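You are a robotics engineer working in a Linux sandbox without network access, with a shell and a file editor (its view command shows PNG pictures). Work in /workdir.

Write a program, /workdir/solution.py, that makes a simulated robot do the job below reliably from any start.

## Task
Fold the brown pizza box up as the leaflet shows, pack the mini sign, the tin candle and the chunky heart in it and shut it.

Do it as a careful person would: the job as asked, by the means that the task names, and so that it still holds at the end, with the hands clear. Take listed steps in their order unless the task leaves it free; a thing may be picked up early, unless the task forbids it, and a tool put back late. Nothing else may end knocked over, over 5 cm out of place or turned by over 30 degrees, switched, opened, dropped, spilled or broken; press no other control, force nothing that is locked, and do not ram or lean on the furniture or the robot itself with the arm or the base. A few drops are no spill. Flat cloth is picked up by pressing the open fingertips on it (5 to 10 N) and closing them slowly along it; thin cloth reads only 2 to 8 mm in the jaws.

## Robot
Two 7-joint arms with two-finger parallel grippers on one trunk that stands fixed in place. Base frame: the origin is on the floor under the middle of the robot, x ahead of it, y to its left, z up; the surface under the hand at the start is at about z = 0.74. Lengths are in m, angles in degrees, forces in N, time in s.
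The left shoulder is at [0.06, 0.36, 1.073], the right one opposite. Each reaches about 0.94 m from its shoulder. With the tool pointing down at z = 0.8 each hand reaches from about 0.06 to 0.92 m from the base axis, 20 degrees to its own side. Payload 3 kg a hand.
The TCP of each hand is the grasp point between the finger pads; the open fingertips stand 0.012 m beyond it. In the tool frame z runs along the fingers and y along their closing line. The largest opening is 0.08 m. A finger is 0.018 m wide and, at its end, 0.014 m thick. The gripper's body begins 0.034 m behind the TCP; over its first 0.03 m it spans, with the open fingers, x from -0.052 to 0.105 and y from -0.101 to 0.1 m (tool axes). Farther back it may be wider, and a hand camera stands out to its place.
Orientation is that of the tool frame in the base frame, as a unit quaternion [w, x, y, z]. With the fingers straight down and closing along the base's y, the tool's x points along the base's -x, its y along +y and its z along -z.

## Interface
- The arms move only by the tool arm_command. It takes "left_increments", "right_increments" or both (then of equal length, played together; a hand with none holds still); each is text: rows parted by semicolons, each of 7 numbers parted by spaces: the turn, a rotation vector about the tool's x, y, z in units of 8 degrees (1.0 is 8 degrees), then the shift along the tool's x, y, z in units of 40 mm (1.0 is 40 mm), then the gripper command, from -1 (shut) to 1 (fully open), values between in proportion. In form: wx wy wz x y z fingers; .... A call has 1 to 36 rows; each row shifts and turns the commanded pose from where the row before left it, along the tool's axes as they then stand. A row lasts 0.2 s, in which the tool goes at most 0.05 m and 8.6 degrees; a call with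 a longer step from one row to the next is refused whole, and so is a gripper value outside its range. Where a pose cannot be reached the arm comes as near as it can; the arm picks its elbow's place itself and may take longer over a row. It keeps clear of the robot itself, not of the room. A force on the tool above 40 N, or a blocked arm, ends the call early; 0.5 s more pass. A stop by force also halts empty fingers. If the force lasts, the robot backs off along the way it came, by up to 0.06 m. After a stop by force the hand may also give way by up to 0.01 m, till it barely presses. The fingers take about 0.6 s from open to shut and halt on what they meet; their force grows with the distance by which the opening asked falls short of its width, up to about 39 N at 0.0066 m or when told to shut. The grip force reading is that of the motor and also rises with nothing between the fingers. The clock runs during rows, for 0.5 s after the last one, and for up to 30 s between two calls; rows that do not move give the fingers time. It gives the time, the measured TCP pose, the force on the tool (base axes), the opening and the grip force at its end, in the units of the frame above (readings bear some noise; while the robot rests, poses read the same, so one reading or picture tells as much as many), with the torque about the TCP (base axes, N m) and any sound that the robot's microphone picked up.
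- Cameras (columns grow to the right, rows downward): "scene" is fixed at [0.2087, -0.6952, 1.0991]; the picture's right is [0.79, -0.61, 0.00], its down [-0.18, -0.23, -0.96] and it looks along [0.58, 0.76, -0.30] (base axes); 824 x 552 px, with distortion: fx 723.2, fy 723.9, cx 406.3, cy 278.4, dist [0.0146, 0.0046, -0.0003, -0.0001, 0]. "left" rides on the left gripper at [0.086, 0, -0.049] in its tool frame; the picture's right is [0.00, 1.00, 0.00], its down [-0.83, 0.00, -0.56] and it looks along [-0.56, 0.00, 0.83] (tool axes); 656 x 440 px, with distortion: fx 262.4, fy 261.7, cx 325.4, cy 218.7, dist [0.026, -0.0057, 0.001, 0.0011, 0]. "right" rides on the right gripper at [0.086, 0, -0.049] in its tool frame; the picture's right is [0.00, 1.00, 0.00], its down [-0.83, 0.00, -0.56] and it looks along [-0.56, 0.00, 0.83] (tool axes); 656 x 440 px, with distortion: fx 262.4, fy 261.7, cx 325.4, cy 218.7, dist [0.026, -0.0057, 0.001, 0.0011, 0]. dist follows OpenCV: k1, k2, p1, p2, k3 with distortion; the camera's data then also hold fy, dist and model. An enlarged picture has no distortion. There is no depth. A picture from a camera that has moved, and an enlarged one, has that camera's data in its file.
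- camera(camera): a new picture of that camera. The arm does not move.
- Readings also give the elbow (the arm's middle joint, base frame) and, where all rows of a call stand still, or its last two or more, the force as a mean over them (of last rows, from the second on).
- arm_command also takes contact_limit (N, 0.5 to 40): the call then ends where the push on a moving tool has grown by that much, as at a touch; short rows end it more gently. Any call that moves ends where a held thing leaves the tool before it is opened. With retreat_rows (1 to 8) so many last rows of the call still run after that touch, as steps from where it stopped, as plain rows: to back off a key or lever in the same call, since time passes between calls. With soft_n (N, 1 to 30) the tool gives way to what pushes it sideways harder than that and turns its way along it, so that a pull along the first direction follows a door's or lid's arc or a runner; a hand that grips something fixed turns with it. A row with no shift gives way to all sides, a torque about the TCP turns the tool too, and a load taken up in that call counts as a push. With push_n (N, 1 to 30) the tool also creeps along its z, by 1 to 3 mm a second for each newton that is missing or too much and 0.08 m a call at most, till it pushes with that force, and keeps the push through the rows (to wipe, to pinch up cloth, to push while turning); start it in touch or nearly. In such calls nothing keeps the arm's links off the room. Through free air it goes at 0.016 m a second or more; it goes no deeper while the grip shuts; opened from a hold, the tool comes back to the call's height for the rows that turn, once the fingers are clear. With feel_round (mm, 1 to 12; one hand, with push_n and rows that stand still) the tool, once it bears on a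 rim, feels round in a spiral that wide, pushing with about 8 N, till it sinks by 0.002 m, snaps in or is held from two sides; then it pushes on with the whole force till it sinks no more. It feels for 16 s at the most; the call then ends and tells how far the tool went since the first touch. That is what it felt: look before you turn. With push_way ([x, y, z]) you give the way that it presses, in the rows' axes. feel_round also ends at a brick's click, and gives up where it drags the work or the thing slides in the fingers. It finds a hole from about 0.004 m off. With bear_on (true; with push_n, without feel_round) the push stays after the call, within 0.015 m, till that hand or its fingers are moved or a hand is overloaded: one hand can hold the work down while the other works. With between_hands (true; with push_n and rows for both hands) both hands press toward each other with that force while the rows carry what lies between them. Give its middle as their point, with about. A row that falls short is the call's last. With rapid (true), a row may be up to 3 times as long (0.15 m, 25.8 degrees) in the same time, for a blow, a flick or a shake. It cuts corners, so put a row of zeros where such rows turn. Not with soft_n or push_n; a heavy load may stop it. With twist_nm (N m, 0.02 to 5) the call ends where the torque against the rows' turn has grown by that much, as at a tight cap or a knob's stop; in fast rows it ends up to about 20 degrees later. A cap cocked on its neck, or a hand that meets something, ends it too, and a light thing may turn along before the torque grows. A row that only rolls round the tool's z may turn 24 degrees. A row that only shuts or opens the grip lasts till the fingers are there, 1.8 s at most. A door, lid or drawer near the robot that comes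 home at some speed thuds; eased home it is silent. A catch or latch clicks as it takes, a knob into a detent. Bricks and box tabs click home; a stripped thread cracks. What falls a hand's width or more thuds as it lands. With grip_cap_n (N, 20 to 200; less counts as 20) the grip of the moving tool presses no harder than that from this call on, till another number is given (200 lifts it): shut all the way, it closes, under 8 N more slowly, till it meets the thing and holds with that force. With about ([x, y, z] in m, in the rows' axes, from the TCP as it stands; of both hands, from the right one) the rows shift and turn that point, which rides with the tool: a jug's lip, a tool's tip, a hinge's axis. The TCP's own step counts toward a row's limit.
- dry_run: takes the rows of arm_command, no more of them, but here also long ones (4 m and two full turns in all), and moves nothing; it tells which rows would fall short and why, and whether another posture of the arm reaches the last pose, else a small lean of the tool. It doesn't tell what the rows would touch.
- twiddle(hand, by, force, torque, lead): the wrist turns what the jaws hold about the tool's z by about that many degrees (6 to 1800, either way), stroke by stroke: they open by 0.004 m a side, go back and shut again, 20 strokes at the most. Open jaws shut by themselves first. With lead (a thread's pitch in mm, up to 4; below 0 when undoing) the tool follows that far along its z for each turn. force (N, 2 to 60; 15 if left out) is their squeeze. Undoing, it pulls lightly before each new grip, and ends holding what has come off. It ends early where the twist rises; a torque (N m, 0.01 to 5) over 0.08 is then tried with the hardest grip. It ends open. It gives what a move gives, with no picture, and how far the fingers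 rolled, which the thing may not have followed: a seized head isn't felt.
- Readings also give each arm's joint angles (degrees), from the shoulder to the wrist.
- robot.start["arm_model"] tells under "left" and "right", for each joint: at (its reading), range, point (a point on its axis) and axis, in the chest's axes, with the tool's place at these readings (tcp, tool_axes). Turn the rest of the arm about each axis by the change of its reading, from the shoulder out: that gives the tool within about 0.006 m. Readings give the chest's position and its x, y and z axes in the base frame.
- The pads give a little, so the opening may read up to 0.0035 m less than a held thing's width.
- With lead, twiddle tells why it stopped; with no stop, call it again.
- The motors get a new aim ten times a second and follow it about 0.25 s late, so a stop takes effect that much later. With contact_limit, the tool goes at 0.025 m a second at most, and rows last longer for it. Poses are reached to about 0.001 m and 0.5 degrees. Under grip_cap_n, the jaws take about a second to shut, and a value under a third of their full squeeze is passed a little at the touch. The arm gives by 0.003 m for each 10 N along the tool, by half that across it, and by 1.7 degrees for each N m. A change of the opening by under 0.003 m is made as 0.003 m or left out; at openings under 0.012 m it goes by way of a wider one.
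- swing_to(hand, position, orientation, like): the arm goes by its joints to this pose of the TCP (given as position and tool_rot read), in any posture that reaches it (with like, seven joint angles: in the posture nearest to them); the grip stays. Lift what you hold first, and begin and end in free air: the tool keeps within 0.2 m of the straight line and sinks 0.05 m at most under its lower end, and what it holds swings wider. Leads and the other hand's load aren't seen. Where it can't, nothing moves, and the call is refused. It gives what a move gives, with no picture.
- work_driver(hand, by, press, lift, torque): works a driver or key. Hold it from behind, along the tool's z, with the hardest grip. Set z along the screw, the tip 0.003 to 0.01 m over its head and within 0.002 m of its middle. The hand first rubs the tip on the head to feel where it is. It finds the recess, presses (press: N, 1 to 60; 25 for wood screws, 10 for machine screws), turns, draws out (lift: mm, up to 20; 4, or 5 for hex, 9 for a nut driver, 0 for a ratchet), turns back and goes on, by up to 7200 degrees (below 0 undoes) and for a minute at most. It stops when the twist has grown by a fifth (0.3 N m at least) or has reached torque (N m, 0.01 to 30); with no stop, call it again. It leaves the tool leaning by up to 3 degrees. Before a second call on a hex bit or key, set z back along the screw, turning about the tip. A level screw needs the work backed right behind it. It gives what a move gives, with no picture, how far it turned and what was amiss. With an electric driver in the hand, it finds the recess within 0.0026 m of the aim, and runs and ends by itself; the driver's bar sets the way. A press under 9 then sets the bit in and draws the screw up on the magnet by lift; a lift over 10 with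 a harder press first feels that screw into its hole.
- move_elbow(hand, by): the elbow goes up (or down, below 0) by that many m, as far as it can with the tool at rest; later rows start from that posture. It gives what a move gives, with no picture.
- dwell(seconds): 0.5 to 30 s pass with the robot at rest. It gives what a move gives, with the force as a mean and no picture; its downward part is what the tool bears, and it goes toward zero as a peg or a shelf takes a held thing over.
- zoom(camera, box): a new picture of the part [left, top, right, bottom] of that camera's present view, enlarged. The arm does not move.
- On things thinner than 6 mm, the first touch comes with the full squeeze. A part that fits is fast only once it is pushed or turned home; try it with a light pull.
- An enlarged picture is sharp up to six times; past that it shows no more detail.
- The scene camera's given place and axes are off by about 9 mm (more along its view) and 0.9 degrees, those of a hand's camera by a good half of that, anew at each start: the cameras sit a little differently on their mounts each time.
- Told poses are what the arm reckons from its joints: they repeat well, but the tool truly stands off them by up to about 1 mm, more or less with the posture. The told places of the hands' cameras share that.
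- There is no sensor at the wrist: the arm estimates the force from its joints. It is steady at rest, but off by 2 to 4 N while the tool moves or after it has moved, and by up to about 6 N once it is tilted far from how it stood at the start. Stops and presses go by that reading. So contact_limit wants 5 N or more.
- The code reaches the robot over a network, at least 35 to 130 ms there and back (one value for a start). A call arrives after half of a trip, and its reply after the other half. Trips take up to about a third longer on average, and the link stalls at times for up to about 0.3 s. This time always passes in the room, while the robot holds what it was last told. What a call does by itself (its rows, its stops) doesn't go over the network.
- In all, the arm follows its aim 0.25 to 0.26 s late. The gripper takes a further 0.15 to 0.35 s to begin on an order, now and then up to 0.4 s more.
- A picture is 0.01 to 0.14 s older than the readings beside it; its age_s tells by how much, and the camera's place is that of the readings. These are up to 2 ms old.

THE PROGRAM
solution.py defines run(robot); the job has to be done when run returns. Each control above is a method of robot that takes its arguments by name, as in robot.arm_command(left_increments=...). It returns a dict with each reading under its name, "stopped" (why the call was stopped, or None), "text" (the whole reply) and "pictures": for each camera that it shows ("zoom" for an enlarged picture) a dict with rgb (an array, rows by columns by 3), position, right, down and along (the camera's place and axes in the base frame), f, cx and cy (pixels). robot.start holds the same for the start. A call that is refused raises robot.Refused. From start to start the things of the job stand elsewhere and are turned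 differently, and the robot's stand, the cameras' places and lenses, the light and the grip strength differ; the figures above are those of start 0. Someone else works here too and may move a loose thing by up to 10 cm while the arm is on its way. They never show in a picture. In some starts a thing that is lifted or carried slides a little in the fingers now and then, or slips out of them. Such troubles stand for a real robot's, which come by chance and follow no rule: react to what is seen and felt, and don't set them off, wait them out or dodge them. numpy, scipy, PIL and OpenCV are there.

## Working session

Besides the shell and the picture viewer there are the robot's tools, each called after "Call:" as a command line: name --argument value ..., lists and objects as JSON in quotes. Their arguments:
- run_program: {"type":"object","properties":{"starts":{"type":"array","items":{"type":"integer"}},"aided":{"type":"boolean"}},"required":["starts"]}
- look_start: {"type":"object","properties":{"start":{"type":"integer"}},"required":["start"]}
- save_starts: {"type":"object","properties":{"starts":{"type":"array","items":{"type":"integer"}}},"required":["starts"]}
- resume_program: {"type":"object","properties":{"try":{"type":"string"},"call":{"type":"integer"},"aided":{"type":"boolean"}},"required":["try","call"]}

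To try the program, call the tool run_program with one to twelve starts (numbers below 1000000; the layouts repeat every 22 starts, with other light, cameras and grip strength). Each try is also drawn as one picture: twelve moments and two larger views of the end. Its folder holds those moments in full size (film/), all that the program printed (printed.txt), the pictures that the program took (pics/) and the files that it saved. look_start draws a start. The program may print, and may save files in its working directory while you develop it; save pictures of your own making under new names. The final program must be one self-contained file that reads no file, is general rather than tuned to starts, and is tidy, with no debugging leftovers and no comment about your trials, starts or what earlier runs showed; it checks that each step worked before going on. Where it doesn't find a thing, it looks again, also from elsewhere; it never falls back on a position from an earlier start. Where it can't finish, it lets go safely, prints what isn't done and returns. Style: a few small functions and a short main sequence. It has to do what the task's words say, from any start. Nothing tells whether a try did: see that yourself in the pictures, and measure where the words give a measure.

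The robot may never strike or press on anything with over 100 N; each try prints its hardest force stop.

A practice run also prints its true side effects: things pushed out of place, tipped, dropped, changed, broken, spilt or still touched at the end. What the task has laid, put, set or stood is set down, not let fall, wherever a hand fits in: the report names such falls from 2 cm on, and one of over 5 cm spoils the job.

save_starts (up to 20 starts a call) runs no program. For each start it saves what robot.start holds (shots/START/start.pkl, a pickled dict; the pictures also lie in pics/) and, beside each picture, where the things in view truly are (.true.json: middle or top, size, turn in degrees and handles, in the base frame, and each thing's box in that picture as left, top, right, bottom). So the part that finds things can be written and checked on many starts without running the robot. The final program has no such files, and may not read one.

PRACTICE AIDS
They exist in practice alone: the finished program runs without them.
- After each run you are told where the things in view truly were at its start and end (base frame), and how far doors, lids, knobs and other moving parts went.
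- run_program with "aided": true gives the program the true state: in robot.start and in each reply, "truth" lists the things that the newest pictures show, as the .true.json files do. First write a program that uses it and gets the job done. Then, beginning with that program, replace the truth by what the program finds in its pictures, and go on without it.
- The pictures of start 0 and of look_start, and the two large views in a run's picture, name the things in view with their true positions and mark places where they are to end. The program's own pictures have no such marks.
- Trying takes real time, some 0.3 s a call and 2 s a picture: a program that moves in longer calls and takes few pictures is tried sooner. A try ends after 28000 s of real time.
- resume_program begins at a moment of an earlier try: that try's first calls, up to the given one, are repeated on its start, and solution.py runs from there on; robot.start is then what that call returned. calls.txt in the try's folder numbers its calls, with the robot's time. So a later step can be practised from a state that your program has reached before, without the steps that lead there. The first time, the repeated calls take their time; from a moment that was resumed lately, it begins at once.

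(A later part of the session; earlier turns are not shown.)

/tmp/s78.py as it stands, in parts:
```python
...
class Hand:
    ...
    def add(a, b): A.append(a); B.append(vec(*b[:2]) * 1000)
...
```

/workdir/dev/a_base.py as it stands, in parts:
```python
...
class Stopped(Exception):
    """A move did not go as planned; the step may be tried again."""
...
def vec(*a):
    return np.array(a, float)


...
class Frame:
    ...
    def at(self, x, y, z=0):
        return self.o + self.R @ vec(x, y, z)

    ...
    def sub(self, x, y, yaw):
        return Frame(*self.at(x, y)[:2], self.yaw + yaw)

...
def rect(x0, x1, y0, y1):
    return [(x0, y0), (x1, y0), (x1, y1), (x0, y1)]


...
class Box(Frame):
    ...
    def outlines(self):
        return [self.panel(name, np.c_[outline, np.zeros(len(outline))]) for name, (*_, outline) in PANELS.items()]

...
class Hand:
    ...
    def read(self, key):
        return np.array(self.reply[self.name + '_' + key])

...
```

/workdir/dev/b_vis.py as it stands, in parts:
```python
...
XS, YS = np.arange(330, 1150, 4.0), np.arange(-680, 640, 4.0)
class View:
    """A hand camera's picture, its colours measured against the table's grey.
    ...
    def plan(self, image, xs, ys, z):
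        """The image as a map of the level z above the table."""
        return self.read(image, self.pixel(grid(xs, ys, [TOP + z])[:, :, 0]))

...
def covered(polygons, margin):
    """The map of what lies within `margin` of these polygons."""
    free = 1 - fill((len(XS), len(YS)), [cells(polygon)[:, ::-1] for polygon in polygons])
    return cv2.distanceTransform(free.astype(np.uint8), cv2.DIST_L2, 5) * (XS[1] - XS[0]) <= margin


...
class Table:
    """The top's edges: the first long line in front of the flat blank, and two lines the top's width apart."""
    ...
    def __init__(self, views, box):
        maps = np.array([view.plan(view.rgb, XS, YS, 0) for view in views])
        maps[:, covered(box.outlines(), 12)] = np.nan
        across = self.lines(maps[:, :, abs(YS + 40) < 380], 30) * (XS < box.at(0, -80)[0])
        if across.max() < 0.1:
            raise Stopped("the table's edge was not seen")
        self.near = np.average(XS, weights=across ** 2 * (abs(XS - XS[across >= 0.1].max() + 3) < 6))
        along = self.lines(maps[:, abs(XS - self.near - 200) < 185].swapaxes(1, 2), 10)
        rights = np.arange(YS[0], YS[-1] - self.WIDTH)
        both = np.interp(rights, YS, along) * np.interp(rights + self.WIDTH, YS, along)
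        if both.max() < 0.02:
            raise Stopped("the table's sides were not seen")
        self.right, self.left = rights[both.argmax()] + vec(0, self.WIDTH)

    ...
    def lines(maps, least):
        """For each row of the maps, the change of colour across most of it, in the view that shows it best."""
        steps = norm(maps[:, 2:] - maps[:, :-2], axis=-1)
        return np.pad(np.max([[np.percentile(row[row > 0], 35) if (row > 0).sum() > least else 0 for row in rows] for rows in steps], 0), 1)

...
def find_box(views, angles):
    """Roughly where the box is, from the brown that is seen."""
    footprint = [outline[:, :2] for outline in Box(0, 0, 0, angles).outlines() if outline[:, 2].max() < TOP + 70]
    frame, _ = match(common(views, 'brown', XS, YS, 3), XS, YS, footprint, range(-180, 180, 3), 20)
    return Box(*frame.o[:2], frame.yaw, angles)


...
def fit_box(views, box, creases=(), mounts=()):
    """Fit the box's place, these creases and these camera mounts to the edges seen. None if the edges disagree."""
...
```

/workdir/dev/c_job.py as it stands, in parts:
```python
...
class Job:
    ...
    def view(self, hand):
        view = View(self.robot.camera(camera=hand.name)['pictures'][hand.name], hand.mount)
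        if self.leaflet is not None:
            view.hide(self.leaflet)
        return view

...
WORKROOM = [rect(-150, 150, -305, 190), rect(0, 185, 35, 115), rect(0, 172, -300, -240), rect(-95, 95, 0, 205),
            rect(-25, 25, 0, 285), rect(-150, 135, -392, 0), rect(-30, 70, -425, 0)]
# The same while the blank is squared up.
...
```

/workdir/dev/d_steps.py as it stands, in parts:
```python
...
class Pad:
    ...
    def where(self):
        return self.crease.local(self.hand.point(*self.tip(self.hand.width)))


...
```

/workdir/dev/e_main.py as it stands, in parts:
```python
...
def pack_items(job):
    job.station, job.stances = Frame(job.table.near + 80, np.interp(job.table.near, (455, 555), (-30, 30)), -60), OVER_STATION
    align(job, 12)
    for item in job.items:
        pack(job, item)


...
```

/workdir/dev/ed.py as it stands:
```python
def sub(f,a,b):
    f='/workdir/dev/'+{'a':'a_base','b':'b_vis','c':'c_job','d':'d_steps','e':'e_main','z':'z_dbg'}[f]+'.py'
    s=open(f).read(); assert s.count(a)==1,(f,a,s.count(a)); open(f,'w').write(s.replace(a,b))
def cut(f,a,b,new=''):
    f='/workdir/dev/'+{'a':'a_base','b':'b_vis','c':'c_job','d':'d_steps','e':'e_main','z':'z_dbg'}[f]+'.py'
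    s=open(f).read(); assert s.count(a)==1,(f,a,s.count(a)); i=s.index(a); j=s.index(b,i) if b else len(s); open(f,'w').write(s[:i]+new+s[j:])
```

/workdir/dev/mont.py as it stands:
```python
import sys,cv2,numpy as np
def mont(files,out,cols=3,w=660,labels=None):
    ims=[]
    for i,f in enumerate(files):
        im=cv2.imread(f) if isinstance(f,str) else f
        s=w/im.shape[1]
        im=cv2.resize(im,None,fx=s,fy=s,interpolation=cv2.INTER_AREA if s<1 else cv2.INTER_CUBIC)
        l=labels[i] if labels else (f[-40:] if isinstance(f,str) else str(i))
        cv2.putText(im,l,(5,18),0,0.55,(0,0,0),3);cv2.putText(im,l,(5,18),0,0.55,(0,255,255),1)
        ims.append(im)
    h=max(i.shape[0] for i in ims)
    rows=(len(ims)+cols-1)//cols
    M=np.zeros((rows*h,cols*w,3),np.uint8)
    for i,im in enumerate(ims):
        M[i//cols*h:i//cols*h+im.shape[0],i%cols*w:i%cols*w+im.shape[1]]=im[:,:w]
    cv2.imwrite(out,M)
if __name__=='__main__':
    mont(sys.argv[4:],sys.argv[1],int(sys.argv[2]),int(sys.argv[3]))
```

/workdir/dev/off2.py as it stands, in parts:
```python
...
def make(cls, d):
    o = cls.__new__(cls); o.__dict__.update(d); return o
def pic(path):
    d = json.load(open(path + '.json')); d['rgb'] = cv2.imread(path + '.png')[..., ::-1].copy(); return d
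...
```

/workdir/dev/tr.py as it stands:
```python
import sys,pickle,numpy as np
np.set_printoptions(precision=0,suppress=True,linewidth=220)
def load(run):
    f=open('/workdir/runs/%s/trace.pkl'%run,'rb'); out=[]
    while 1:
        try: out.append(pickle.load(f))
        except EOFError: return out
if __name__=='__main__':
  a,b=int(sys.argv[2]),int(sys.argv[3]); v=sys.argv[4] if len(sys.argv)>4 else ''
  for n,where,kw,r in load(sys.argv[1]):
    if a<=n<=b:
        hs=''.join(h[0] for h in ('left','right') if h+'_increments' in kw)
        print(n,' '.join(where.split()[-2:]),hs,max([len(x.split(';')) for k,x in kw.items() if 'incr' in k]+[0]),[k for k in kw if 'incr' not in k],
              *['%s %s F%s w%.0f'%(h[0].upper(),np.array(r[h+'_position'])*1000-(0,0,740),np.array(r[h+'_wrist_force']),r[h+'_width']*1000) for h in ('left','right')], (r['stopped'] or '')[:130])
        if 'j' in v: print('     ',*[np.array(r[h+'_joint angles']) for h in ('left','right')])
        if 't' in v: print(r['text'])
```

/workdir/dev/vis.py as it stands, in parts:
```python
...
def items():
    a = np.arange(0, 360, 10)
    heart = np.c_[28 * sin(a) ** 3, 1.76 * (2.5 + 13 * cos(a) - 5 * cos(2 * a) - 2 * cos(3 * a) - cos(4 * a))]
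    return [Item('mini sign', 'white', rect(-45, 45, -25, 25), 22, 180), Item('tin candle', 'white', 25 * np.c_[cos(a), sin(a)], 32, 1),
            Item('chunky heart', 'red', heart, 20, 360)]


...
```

```bash
cd /workdir; cat > dev/js.sh <<'E'
python3 /workdir/dev/tr.py $1 $2 $3 j | cut -c1-190 | awk 'NR%2{a=$1" "$3" "; s=$0; sub(/^[^L]*\] L/,"L",s); printf "%s%s ", a, s; next}{print}' | grep -v leave | sed 's/  */ /g'
E
sh dev/js.sh 126_start5 330 362
```

```text
331 stand_back:679 L [659. 429. 273.] F[-1. -0. 2.] w80 R [ 661. -371. 272.] F[ 2. -1. -1.] w80 [-14. 13. 8. 111. -2. 56. -95.] [-16. 13. 16. 112. -4. 56. -89.]
332 swing:232 L [660. 430. 271.] F[-1. -0. 2.] w80 R [ 661. -371. 272.] F[ 3. -1. -1.] w80 [-70. 34. 73. 109. -37. 65. -73.] [-16. 13. 16. 112. -4. 56. -89.]
333 swing:232 L [660. 430. 271.] F[-1. 0. 2.] w80 R [ 660. -370. 271.] F[ 1. -1. -0.] w80 [-70. 34. 73. 109. -37. 65. -73.] [-59. 25. 64. 111. -26. 60. -74.]
334 swing:232 L [660. 430. 271.] F[-1. -0. 0.] w80 R [ 660. -370. 271.] F[ 1. -1. 0.] w80 [-74. 67. 94. 106. -67. 88. -58.] [-58. 25. 64. 111. -26. 60. -74.]
335 _g:1429 L [373. 66. 147.] F[ 0. -1. 3.] w0 R [ 660. -370. 271.] F[ 1. -1. -1.] w80 [ -65. 71. 81. 158. -123. 44. 36.] [-58. 25. 64. 111. -26. 60. -74.]
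336 _g:1429 L [373. 66. 147.] F[ 0. -2. 2.] w0 R [ 538. -208. 147.] F[ 2. -3. 0.] w0 [ -65. 71. 81. 158. -123. 44. 36.] [ -65. 50. 72. 130. -18. 46. -116.]
337 tuck_wings:1203 L [612. 140. 75.] F[-0. 1. 4.] w0 R [715. -32. 75.] F[ 3. -4. -1.] w0 [ -58. 81. 68. 123. -107. 32. -1.] [ -17. 73. 55. 75. -20. 56. -112.]
338 tuck_wings:1203 L [597. 163. 75.] F[0. 1. 3.] w0 R [729. -55. 74.] F[ 1. -3. -1.] w0 [ -62. 80. 67. 126. -108. 31. -2.] [ -17. 73. 54. 72. -19. 59. -114.]
339 _g:1429 L [576. 197. 74.] F[ 0. -1. 3.] w0 R [729. -54. 74.] F[ 1. -3. -1.] w0 [ -68. 77. 66. 131. -107. 28. -4.] [ -17. 73. 54. 72. -19. 59. -114.]
340 _g:1429 L [577. 198. 131.] F[ 0. -1. 2.] w0 R [729. -55. 74.] F[ 1. -3. -1.] w0 [-71. 73. 73. 135. -98. 30. -7.] [ -17. 73. 54. 72. -19. 59. -114.]
341 _g:1429 L [577. 198. 131.] F[ 0. -1. 2.] w0 R [749. -89. 74.] F[ 1. -2. -2.] w0 [-71. 73. 73. 135. -98. 30. -7.] [ -18. 75. 54. 67. -19. 63. -117.]
342 _g:1429 L [577. 198. 131.] F[ 0. -1. 2.] w0 R [750. -90. 130.] F[ 1. -2. -2.] w0 [-71. 73. 73. 135. -98. 30. -7.] [ -20. 70. 56. 69. -17. 66. -115.]
343 views:611 L [618. 111. 252.] F[-0. 0. 1.] w80 R [ 699. -123. 252.] F[-0. -0. 1.] w79 [-42. 55. 84. 106. -57. 76. -1.] [-19. 38. 50. 91. -31. 66. -83.]
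346 stand_back:679 L [660. 430. 271.] F[-2. 0. 2.] w80 R [ 660. -371. 272.] F[ 2. 0. -2.] w79 [-75. 62. 91. 106. -63. 83. -60.] [-46. 18. 48. 111. -16. 58. -81.]
347 swing:232 L [660. 430. 272.] F[ 0. -2. 2.] w80 R [ 660. -371. 272.] F[ 2. 0. -1.] w79 [-70. 35. 73. 109. -36. 65. -73.] [-46. 18. 48. 111. -16. 58. -81.]
348 swing:232 L [660. 430. 272.] F[ 0. -2. 3.] w80 R [ 660. -372. 272.] F[ 1. -0. -2.] w79 [-70. 35. 73. 109. -36. 65. -73.] [-59. 24. 63. 111. -25. 60. -74.]
349 _g:1429 L [660. 430. 272.] F[-0. -2. 3.] w80 R [653. 25. 121.] F[ 2. -1. -0.] w0 [-70. 35. 73. 109. -36. 65. -73.] [ 3. 42. 31. 103. -45. 25. 31.]
350 _g:1429 L [660. 430. 272.] F[-0. -1. 3.] w80 R [664. 32. 94.] F[ 3. -1. 1.] w0 [-70. 35. 73. 109. -36. 65. -73.] [ 6. 47. 28. 99. -46. 25. 31.]
351 _g:1429 L [738. 135. 71.] F[-1. -0. 2.] w0 R [664. 33. 94.] F[ 2. -1. -1.] w0 [ -10. 82. 59. 43. -34. 93. -124.] [ 6. 47. 28. 99. -46. 25. 31.]
352 _g:1429 L [706. 116. 71.] F[-2. -2. 1.] w0 R [664. 33. 94.] F[ 2. -1. -1.] w0 [ -18. 79. 63. 62. -37. 86. -117.] [ 6. 47. 28. 99. -46. 25. 31.]
353 _g:1429 L [706. 116. 71.] F[-0. -0. 0.] w0 R [667. 34. 81.] F[ 2. -2. 3.] w0 [ -18. 79. 63. 62. -37. 86. -117.] [ 7. 48. 27. 97. -46. 24. 32.]
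354 _g:1429 L [739. 136. 134.] F[-2. 1. 2.] w0 R [666. 34. 80.] F[ 2. -2. -0.] w0 [ -11. 78. 62. 45. -34. 97. -122.] [ 7. 48. 27. 97. -46. 24. 32.]
355 _g:1429 L [739. 136. 134.] F[-2. 1. 2.] w0 R [668. 35. 61.] F[-1. -3. 12.] w0 [ -11. 78. 62. 45. -34. 97. -122.] [ 8. 51. 26. 96. -47. 22. 32.]
356 _g:1429 L [739. 136. 134.] F[-2. 1. 2.] w0 R [668. 36. 65.] F[ 2. -1. 0.] w0 [ -11. 78. 62. 45. -34. 97. -122.] [ 8. 50. 26. 96. -47. 23. 32.]
357 _g:1429 L [739. 136. 134.] F[-2. 1. 2.] w0 R [667. 36. 65.] F[ 2. -1. 0.] w0 [ -11. 78. 62. 45. -34. 97. -122.] [ 8. 50. 26. 96. -47. 23. 32.]
358 _g:1429 L [739. 136. 134.] F[-2. 1. 2.] w0 R [667. 37. 130.] F[ 0. 0. -1.] w0 [ -11. 78. 62. 45. -34. 97. -122.] [ 4. 44. 32. 99. -44. 28. 30.]
359 views:611 L [623. 112. 252.] F[-0. 0. 2.] w80 R [ 705. -119. 252.] F[ 4. -0. -0.] w80 [-32. 31. 63. 108. -32. 61. -14.] [-22. 43. 56. 88. -37. 69. -81.]
```

```bash
cd /workdir; sed -i 's/(455, 555), (-30, 30))/(455, 555), (-30, 45))/' dev/e_main.py; head -40 runs/125_start8/log.txt; ls runs/125_start8 | head -30; cat dev/gaps.py; cat dev/off2.py
```

```text
6/5s   searched mini sign [1117.4  304.5   90. ] err [509.4 674.5  54. ]
6/5s   searched tin candle [ 925.6 -336.5    0. ] err [0.6 0.5 0. ]
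6/5s   searched chunky heart [640.6 252.7  79.5] err [-3.4 -0.3  1.5]
6/5s survey [713.    6.1   6.3] err [-0.1 -1.   0.1] 
6/5s  table [ 614.9 -488.   330. ] leaflet [ 886. -214.] [886. 206.] [array([ 0.3,  0.7, -0.2, -0.5,  0.7, 10.4,  0.8]), array([ 0. ,  0. ,  0.3,  1. , -4.7,  6.2,  0.3])]
6/5s   [1117.4  304.5   90. ] err [509.4 674.5  54. ] [ 925.6 -336.5    0. ] err [0.6 0.5 0. ] [640.6 252.7  79.5] err [-3.4 -0.3  1.5]
8/9s   grip chunky heart left h 80 0 0 room 160
11/13s   sight chunky heart True [640.1 252.3  79.5] err [-3.9 -0.7  1.5]
14/19s   held 49.5
17/28s   lowered 0.3 [640.1 252.3  79.5] w 49.5
22/33s   sight chunky heart True [636.3 253.2  79.5] err [-3.7 -0.8  1.5]
24/36s   grip chunky heart left h 80 0 0 room 164
27/40s   sight chunky heart True [636.5 253.4  79.5] err [-3.5 -0.6  1.5]
30/46s   held 49.1
33/55s   lowered 0.0 [636.5 253.4  79.5] w 49.1
38/61s   sight chunky heart True [633.4 254.2  79.5] err [-3.6 -0.8  0.5]
40/64s   grip chunky heart left h 80 0 0 room 167
43/68s   sight chunky heart True [633.6 254.4  81. ] err [-3.4 -0.6  2. ]
46/74s   held 49.7
49/83s   lowered -0.6 [633.6 254.4  81. ] w 49.7
54/88s   sight chunky heart True [629.8 254.6  79.5] err [-4.2 -1.4  1.5]
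56/91s   grip chunky heart left h 80 0 0 room 170
59/95s   sight chunky heart True [630.  254.8  79.5] err [-4.  -1.2  1.5]
62/101s   held 49.3
65/110s   lowered 0.1 [630.  254.8  79.5] w 49.3
70/116s   sight chunky heart True [626.2 255.7  79.5] err [-3.8 -0.3  1.5]
72/119s   grip chunky heart left h 80 0 0 room 173
75/124s   sight chunky heart True [626.4 255.2  79.5] err [-3.6 -0.8  1.5]
78/130s   held 49.3
81/140s   lowered 0.1 [626.4 255.2  79.5] w 49.3
86/145s   sight chunky heart True [621.9 255.4  79.5] err [-4.1 -1.6  1.5]
88/149s   grip chunky heart left h 80 0 0 room 177
91/153s   sight chunky heart True [621.4 256.3  79.5] err [-4.6 -0.7  1.5]
94/159s   held 48.6
97/169s   lowered 0.5 [621.4 256.3  79.5] w 48.6
102/174s   sight chunky heart True [617.6 254.5  79.5] err [-4.4 -1.5  0.5]
104/178s   grip chunky heart left h 80 0 0 room 181
107/182s   sight chunky heart True [617.1 254.7  79.5] err [-4.9 -1.3  0.5]
110/189s   held 49.1
113/198s   lowered -0.1 [617.1 254.7  79.5] w 48.8
calls.txt
film
film.png
log.txt
pics
printed.txt
solution.py
state_6.pkl
trace.pkl
"""arm-to-arm gap and reach slack along traced calls:  gaps.py RUN [limit]"""
import sys; sys.path.insert(0,'/workdir/dev')
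import numpy as np, kin
from tr import load
from scipy.spatial.transform import Rotation as Rot
H=('left','right')
def replay(run,a=0,b=9999):
    prev=None
    for n,where,kw,r in load(run):
        if prev and a<=n<=b and any(h+'_increments' in kw for h in H):
            qs={}
            for h in H:
                q0,q1=np.array(prev[h+'_joint angles']),np.array(r[h+'_joint angles'])
                if h+'_increments' not in kw: qs[h]=[(q0,prev[h+'_width'])]; continue
                T=kin.frames(h,q0)[7];p,R=T[:3,3].copy(),T[:3,:3].copy(); rows=np.array([x.split() for x in kw[h+'_increments'].split(';')],float); out=[]; q=q0
                if r['stopped']: rows=rows[:int(r['stopped'].split('row ')[1].split()[0])] if 'row ' in r['stopped'] else rows
                for i,x in enumerate(rows):
                    p=p+R@x[3:6]*.04; R=R@Rot.from_rotvec(np.radians(x[:3]*8)).as_matrix()
                    q,e=kin.ik(h,p,R,q,10); out.append(q)
                d=q1-out[-1]
                qs[h]=[(q+d*(i+1)/len(out),(x[6]+1)*.04) for i,(q,x) in enumerate(zip(out,rows))]
            N=max(map(len,qs.values())); G=[]
            for i in range(N):
                (ql,wl),(qr,wr)=(qs[h][min(i,len(qs[h])-1)] for h in H)
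                G.append((kin.gap(ql,qr,wl,wr),i+1))
            yield n,where,min(G),N,[min(kin.slack(h,q) for q,_ in qs[h]) for h in H],r
        prev=r
if __name__=='__main__':
    lim=float(sys.argv[2]) if len(sys.argv)>2 else 25; best={}
    for n,where,g,N,sl,r in replay(sys.argv[1]):
        if g[0][0]<lim or r['stopped'] and 'asked' not in r['stopped']: print(n,' '.join(w.split(':')[0] for w in where.split()[-3:]),g,N,sl,(r['stopped'] or '')[:90] if 'asked' not in (r['stopped'] or '') else '')
import sys, json, glob, pickle, time
for f in ('a_base', 'b_vis', 'c_job', 'd_steps', 'e_main', 'z_dbg'): exec(open(f'/workdir/dev/{f}.py').read())
sys.path.insert(0, '/workdir/dev')
from mont import mont
def make(cls, d):
    o = cls.__new__(cls); o.__dict__.update(d); return o
def pic(path):
    d = json.load(open(path + '.json')); d['rgb'] = cv2.imread(path + '.png')[..., ::-1].copy(); return d
def load_look(path):
    L = pickle.load(open(path, 'rb'))
    views = [View({**r, 'rgb': cv2.imdecode(r['rgb'], 1)}, m) for r, m in L['views']]
    return views, make(Box, L['box']), L['creases'], make(Table, L['table']), L['truth']
def true_angles(T): return {NAMES.get(n[16:], n[16:]): t['now'] for n, t in T.items() if 'now' in t}
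def draw(view, box, marks=True, mode='rgb'):
    im = np.clip(view.rgb[..., ::-1] * 130, 0, 255).astype(np.uint8).copy() if mode == 'rgb' else np.repeat(np.clip(getattr(view, mode) * 255, 0, 255).astype(np.uint8)[..., None], 3, 2)
    if box is not None:
        for face in box.faces():
            cv2.polylines(im, [np.round(view.pixel(box.panel(*face)) * 16).astype(np.int32)], True, (0, 255, 0), 1, cv2.LINE_AA, 4)
        if marks:
            for _, name, points, seen, across in edge_marks(view, box, 6):
                for p in seen: cv2.circle(im, tuple(np.round(p).astype(int)), 1, (0, 0, 255), -1)
    return im
```

View /workdir/runs/125_start8/film.png

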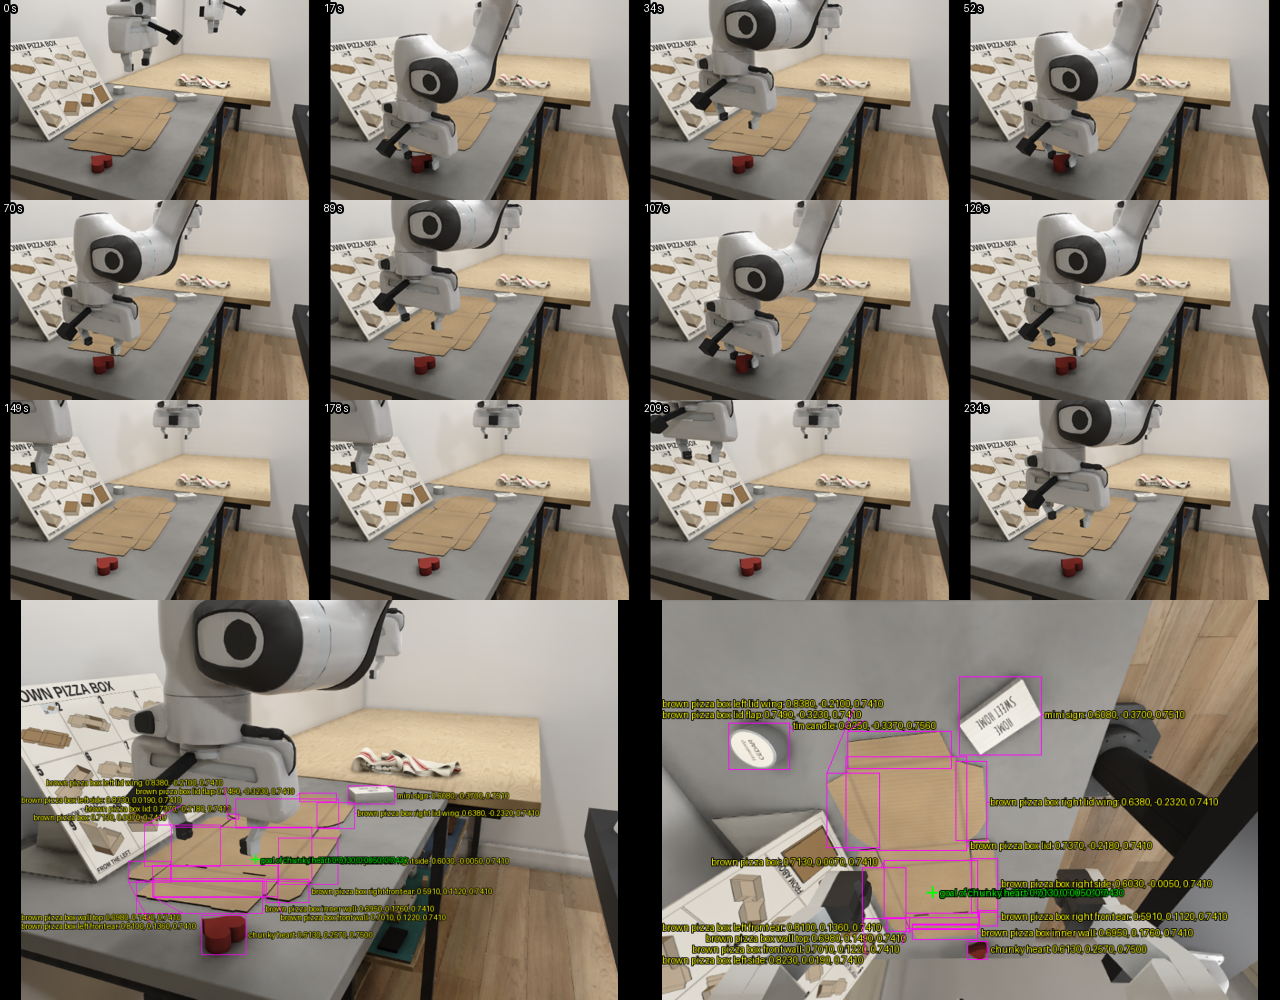

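```bash
cd /workdir; ls runs/125_start8/pics | head -12; cat dev/t9.py; ls shots | wc -l; ls runs | tr '\n' ' ' | cut -c1-200; cat > /tmp/s8.py <<'E'
exec(open('/workdir/dev/off2.py').read())
s=pickle.load(open('/workdir/runs/125_start8/state_6.pkl','rb'))
P=sorted(glob.glob('/workdir/runs/125_start8/pics/*.json'))
P=[p[:-5] for p in P if not p.split('/')[-1].startswith('000') and 'true' not in p][:4]; print(P)
views=[View(pic(p), s['mounts'][0 if 'left' in p else 1]) for p in P]
box=make(Box,s['box'])
maps = np.array([view.plan(view.rgb, XS, YS, 0) for view in views])
maps[:, covered(box.outlines(), 12)] = np.nan
m=maps[:, :, abs(YS + 40) < 380]
steps = norm(m[:, 2:] - m[:, :-2], axis=-1)
for i,x in enumerate(XS[1:-1]):
    if 535<x<640: print(x,[('%.2f'%np.percentile(r[r>0],35),int((r>0).sum())) if (r>0).sum()>5 else 0 for r in steps[:,i]])
im=np.hstack([np.clip(np.nan_to_num(mm[::-1,::-1,::-1])*130,0,255).astype(np.uint8) for mm in maps])
cv2.imwrite('/tmp/m.png',im)
E
python3 /tmp/s8.py
```

```text
000_left.json
000_left.png
000_right.json
000_right.png
000_scene.json
000_scene.png
002_left.json
002_left.png
003_right.json
003_right.png
006_left.json
006_left.png
exec(open('/workdir/dev/t8.py').read().split("if __name__")[0])
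for k,views,M,T in surveys():
    box=fit_box(views,find_box(views,{}),mounts=list(M.values()))
    table=Table(views,box)
    L=find_leaflet(views,box,table); print(k,vec(table.near,table.right,table.left),L[0],L[-23])
    D['T']=T
    for v in views: v.hide(L)
    for it in things_to_pack():
        r=[it.find(some,table) and item_err(it).split('err')[-1] for some in (*zip(views),views)]
        print('   ',it.name,r, it.frame and it.gone(views))
24
003_start21 004_start21 005_start19 006_start19 007_start19 008_start19 009_start19 010_start19 011_start19 012_start19 013_start19 014_start19 015_start19 016_start19 017_start21 018_start6 019_start
['/workdir/runs/125_start8/pics/002_left', '/workdir/runs/125_start8/pics/003_right', '/workdir/runs/125_start8/pics/006_left', '/workdir/runs/125_start8/pics/007_right']
538.0 [('0.01', 135), ('0.01', 147), ('0.01', 180), ('0.01', 189)]
542.0 [('0.01', 136), ('0.01', 147), ('0.01', 188), ('0.01', 189)]
546.0 [('0.01', 136), ('0.01', 148), ('0.01', 189), ('0.01', 189)]
550.0 [('0.01', 131), ('0.01', 143), ('0.01', 183), ('0.01', 183)]
554.0 [('0.01', 120), ('0.01', 131), ('0.01', 171), ('0.01', 171)]
558.0 [('0.01', 109), ('0.01', 121), ('0.01', 160), ('0.01', 160)]
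562.0 [('0.01', 100), ('0.01', 112), ('0.01', 150), ('0.01', 150)]
566.0 [('0.01', 91), ('0.01', 103), ('0.01', 141), ('0.01', 141)]
570.0 [('0.01', 82), ('0.02', 94), ('0.01', 131), ('0.01', 131)]
574.0 [('0.01', 74), ('0.01', 86), ('0.01', 122), ('0.01', 122)]
578.0 [('0.01', 69), ('0.01', 81), ('0.01', 117), ('0.01', 117)]
582.0 [('0.01', 68), ('0.01', 80), ('0.01', 115), ('0.01', 115)]
586.0 [('0.01', 68), ('0.01', 80), ('0.01', 114), ('0.01', 114)]
590.0 [('0.01', 65), ('0.01', 77), ('0.01', 111), ('0.01', 111)]
594.0 [('0.01', 59), ('0.01', 71), ('0.01', 104), ('0.01', 104)]
598.0 [('0.01', 49), ('0.01', 61), ('0.01', 93), ('0.02', 93)]
602.0 [('0.02', 41), ('0.02', 46), ('0.02', 78), ('0.04', 78)]
606.0 [('0.03', 38), ('0.05', 37), ('0.03', 68), ('0.07', 68)]
610.0 [('0.03', 36), ('0.08', 34), ('0.04', 64), ('0.09', 64)]
614.0 [('0.04', 34), ('0.12', 32), ('0.03', 62), ('0.16', 62)]
618.0 [('0.04', 34), ('0.09', 32), ('0.03', 61), ('0.15', 61)]
622.0 [('0.03', 34), ('0.08', 33), ('0.02', 61), ('0.07', 61)]
626.0 [('0.04', 33), ('0.08', 32), ('0.02', 60), ('0.05', 60)]
630.0 [('0.03', 33), ('0.03', 32), ('0.02', 59), ('0.03', 59)]
634.0 [('0.02', 33), ('0.04', 33), ('0.02', 59), ('0.04', 59)]
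638.0 [('0.01', 33), ('0.05', 33), ('0.04', 59), ('0.06', 59)]
```

View /tmp/m.png

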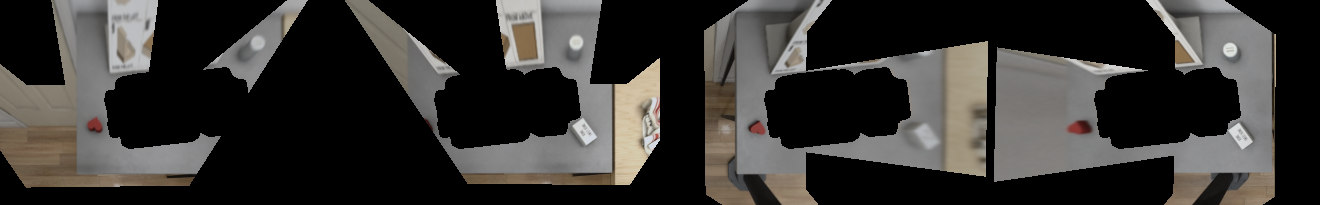

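```bash
cd /workdir; cat dev/t8.py | head -12; cat > dev/sv.py <<'E'
exec(open('/workdir/dev/off2.py').read())
import os
def surveys(first=0):
    seen=set()
    for d in sorted(glob.glob('/workdir/runs/*_start*'),reverse=True):
        if int(d.split('/')[-1][:3])<first: continue
        P=[d+'/pics/'+n for n in ('002_left','003_right','006_left','007_right')]
        P=[p[:-5] for p in sorted(glob.glob(d+'/pics/00[1-9]_*.json')) if 'true' not in p][:4]
        k=int(d.split('start')[-1])
        if len(P)<4 or k in seen: continue
        pics=[pic(p) for p in P]
        if not (abs(pics[2]['position'][0]-0.69)<0.01 and abs(pics[0]['position'][0]-0.434)<0.01): continue
        seen.add(k); M={'left':np.zeros(7),'right':np.zeros(7)}
        yield k,d,[View(q,M['left' if 'left' in p else 'right']) for p,q in zip(P,pics)],M
E
cat > /tmp/e1.py <<'E'
exec(open('/workdir/dev/sv.py').read())
out={}
for k,d,views,M in surveys():
    box=fit_box(views,find_box(views,{}),mounts=list(M.values()))
    maps = np.array([view.plan(view.rgb, XS, YS, 0) for view in views])
    maps[:, covered(box.outlines(), 12)] = np.nan
    out[k]=(maps,box.at(0,-80)[0])
pickle.dump(out,open('/tmp/maps.pkl','wb')); print(sorted(out))
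E
time python3 /tmp/e1.py
```

```text
exec(open('/workdir/dev/off2.py').read())
def surveys():
    R='runs/085_start6/pics/'; names=sorted(glob.glob(R+'*.png'))
    names=[n[:-4] for n in names if 'scene' not in n and not n.endswith(('000_left.png','000_right.png'))][:4]
    M={'left':np.zeros(7),'right':np.zeros(7)}
    yield 6,[View(pic(n),M[n.split('_')[-1]]) for n in names],M,{}
    for k in (2,4,13,15,19):
        S=pickle.load(open('runs/081_start%d/survey.pkl'%k,'rb')); M={'left':np.zeros(7),'right':np.zeros(7)}
        yield k,[View(r['pictures'][c],M[c]) for c,r in S][:4],M,{t['name']:t for c,r in S for t in r['truth']}
if __name__=='__main__':
  ims=[]
  for k,views,M,T in surveys():
[0, 1, 3, 5, 6, 7, 8, 9, 10, 11, 12, 13, 14]
real	0m34.862s
user	0m50.548s
sys	0m0.459s
```

```bash
cd /workdir; cat > /tmp/e2.py <<'E'
import pickle,numpy as np
from numpy.linalg import norm
XS, YS = np.arange(330, 1150, 4.0), np.arange(-680, 640, 4.0)
for k,(maps,bx) in sorted(pickle.load(open('/tmp/maps.pkl','rb')).items()):
    m=maps[:, :, abs(YS + 40) < 380]
    steps = norm(m[:, 2:] - m[:, :-2], axis=-1)
    per=np.array([[np.percentile(r[r>0],35) if (r>0).sum()>30 else 0 for r in rows] for rows in steps])
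    n=(steps>0).sum(2)
    pooled=np.array([np.percentile(r[r>0],35) if (r>0).sum()>60 else 0 for r in steps[2:].swapaxes(0,1)])
    x=XS[1:-1]; ok=x<bx
    print(k,'%.0f'%bx,' '.join('%d:%s/%.2f(%d)'%(x[i],','.join('%d'%(v*100) for v in per[:,i]),pooled[i],n[2:,i].sum()) for i in np.where(ok&(x>430)&(per.max(0)>0.09))[0][-5:]))
E
python3 /tmp/e2.py
```

```text
0 697 542:6,13,3,2/0.03(298) 546:17,24,4,3/0.04(276) 550:20,22,15,17/0.16(246) 554:49,57,40,39/0.40(232) 558:42,38,32,29/0.30(220)
1 617 494:10,4,5,1/0.04(185) 498:20,11,4,3/0.04(189) 502:42,36,15,7/0.12(194) 506:31,62,18,32/0.23(188) 510:2,37,7,27/0.09(184)
3 691 450:10,9,4,8/0.05(155) 454:30,43,11,24/0.20(155) 458:33,42,17,28/0.23(155) 462:5,5,10,8/0.10(155)
5 686 550:37,45,5,4/0.05(208) 554:39,46,27,17/0.23(204) 558:7,58,12,24/0.14(198) 562:1,26,3,5/0.04(196) 682:9,0,3,6/0.05(86)
6 579 450:0,25,0,34/0.13(76) 454:0,38,0,67/0.50(74) 458:0,20,0,35/0.50(74)
7 683 546:15,42,4,2/0.03(228) 550:18,44,24,5/0.17(224) 554:30,51,25,20/0.24(208) 558:37,8,27,14/0.20(178) 562:12,1,3,1/0.02(158)
8 722 462:1,5,0,12/0.02(151) 610:3,8,3,9/0.05(128) 614:3,12,3,16/0.06(124) 618:3,9,2,14/0.04(122) 650:1,5,4,9/0.07(116)
9 674 450:9,10,5,9/0.07(151) 454:22,50,11,18/0.16(151) 458:16,39,18,11/0.18(151) 462:5,2,11,3/0.05(151)
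10 646 450:17,13,21,21/0.21(128) 454:38,51,79,40/0.41(128) 458:16,46,61,31/0.34(129)
11 696 478:9,4,2,1/0.02(194) 498:22,23,7,5/0.06(234) 502:39,36,30,14/0.17(231) 506:42,50,37,33/0.36(233) 510:15,12,18,14/0.16(232)
12 683 494:11,4,5,3/0.04(244) 498:31,14,4,7/0.06(251) 502:41,22,24,16/0.18(255) 506:41,61,38,37/0.38(258) 510:6,45,5,16/0.12(253)
13 635 466:7,13,2,1/0.02(117) 498:16,15,6,2/0.05(190) 502:21,41,8,6/0.08(194) 506:41,62,21,31/0.30(201) 510:21,35,18,30/0.28(198)
14 689 546:16,35,3,2/0.03(218) 550:35,49,11,6/0.09(184) 554:45,47,38,38/0.38(168) 558:13,62,14,24/0.19(158) 562:0,23,5,3/0.05(150)
```

```bash
cd /workdir; python3 - <<'E'
exec(open('/workdir/dev/ed.py').read())
sub('b','''        across = self.lines(maps[:, :, abs(YS + 40) < 380], 30) * (XS < box.at(0, -80)[0])
        if across.max() < 0.1:
            raise Stopped("the table's edge was not seen")
        self.near = np.average(XS, weights=across ** 2 * (abs(XS - XS[across >= 0.1].max() + 3) < 6))
''','''        # The last two views look back over the edge, and are judged as one.
        across = self.lines(np.hstack(maps[-2:, :, abs(YS + 40) < 380])[None], 40) * (XS < box.at(0, -80)[0])
        if across.max() < 0.1:
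            raise Stopped("the table's edge was not seen")
        self.near = np.average(XS, weights=across ** 2 * (abs(XS - XS[across >= max(0.1, across.max() / 2)].max() + 2) < 7))
''')
sub('c','rect(-25, 25, 0, 285)','rect(-33, 33, 0, 285)')
E
cat > /tmp/e3.py <<'E'
exec(open('/workdir/dev/sv.py').read())
for k,d,views,M in surveys():
    box=fit_box(views,find_box(views,{}),mounts=list(M.values())); t=Table(views,box); print(k,vec(t.near,t.right),end='; ')
E
python3 /tmp/e3.py; sh dev/build dbg
```

```text
9 [ 456.1 -290. ]; 8 [ 453.7 -488. ]; 7 [ 554.4 -488. ]; 5 [ 555. -538.]; 14 [ 554.5 -439. ]; 13 [ 507.7 -442. ]; 6 [ 455.8 -388. ]; 10 [ 455. -388.]; 12 [ 505.4 -438. ]; 11 [ 505.8 -436. ]; 1 [ 505.5 -488. ]; 0 [ 555. -390.]; 3 [ 456.6 -388. ]; 
```

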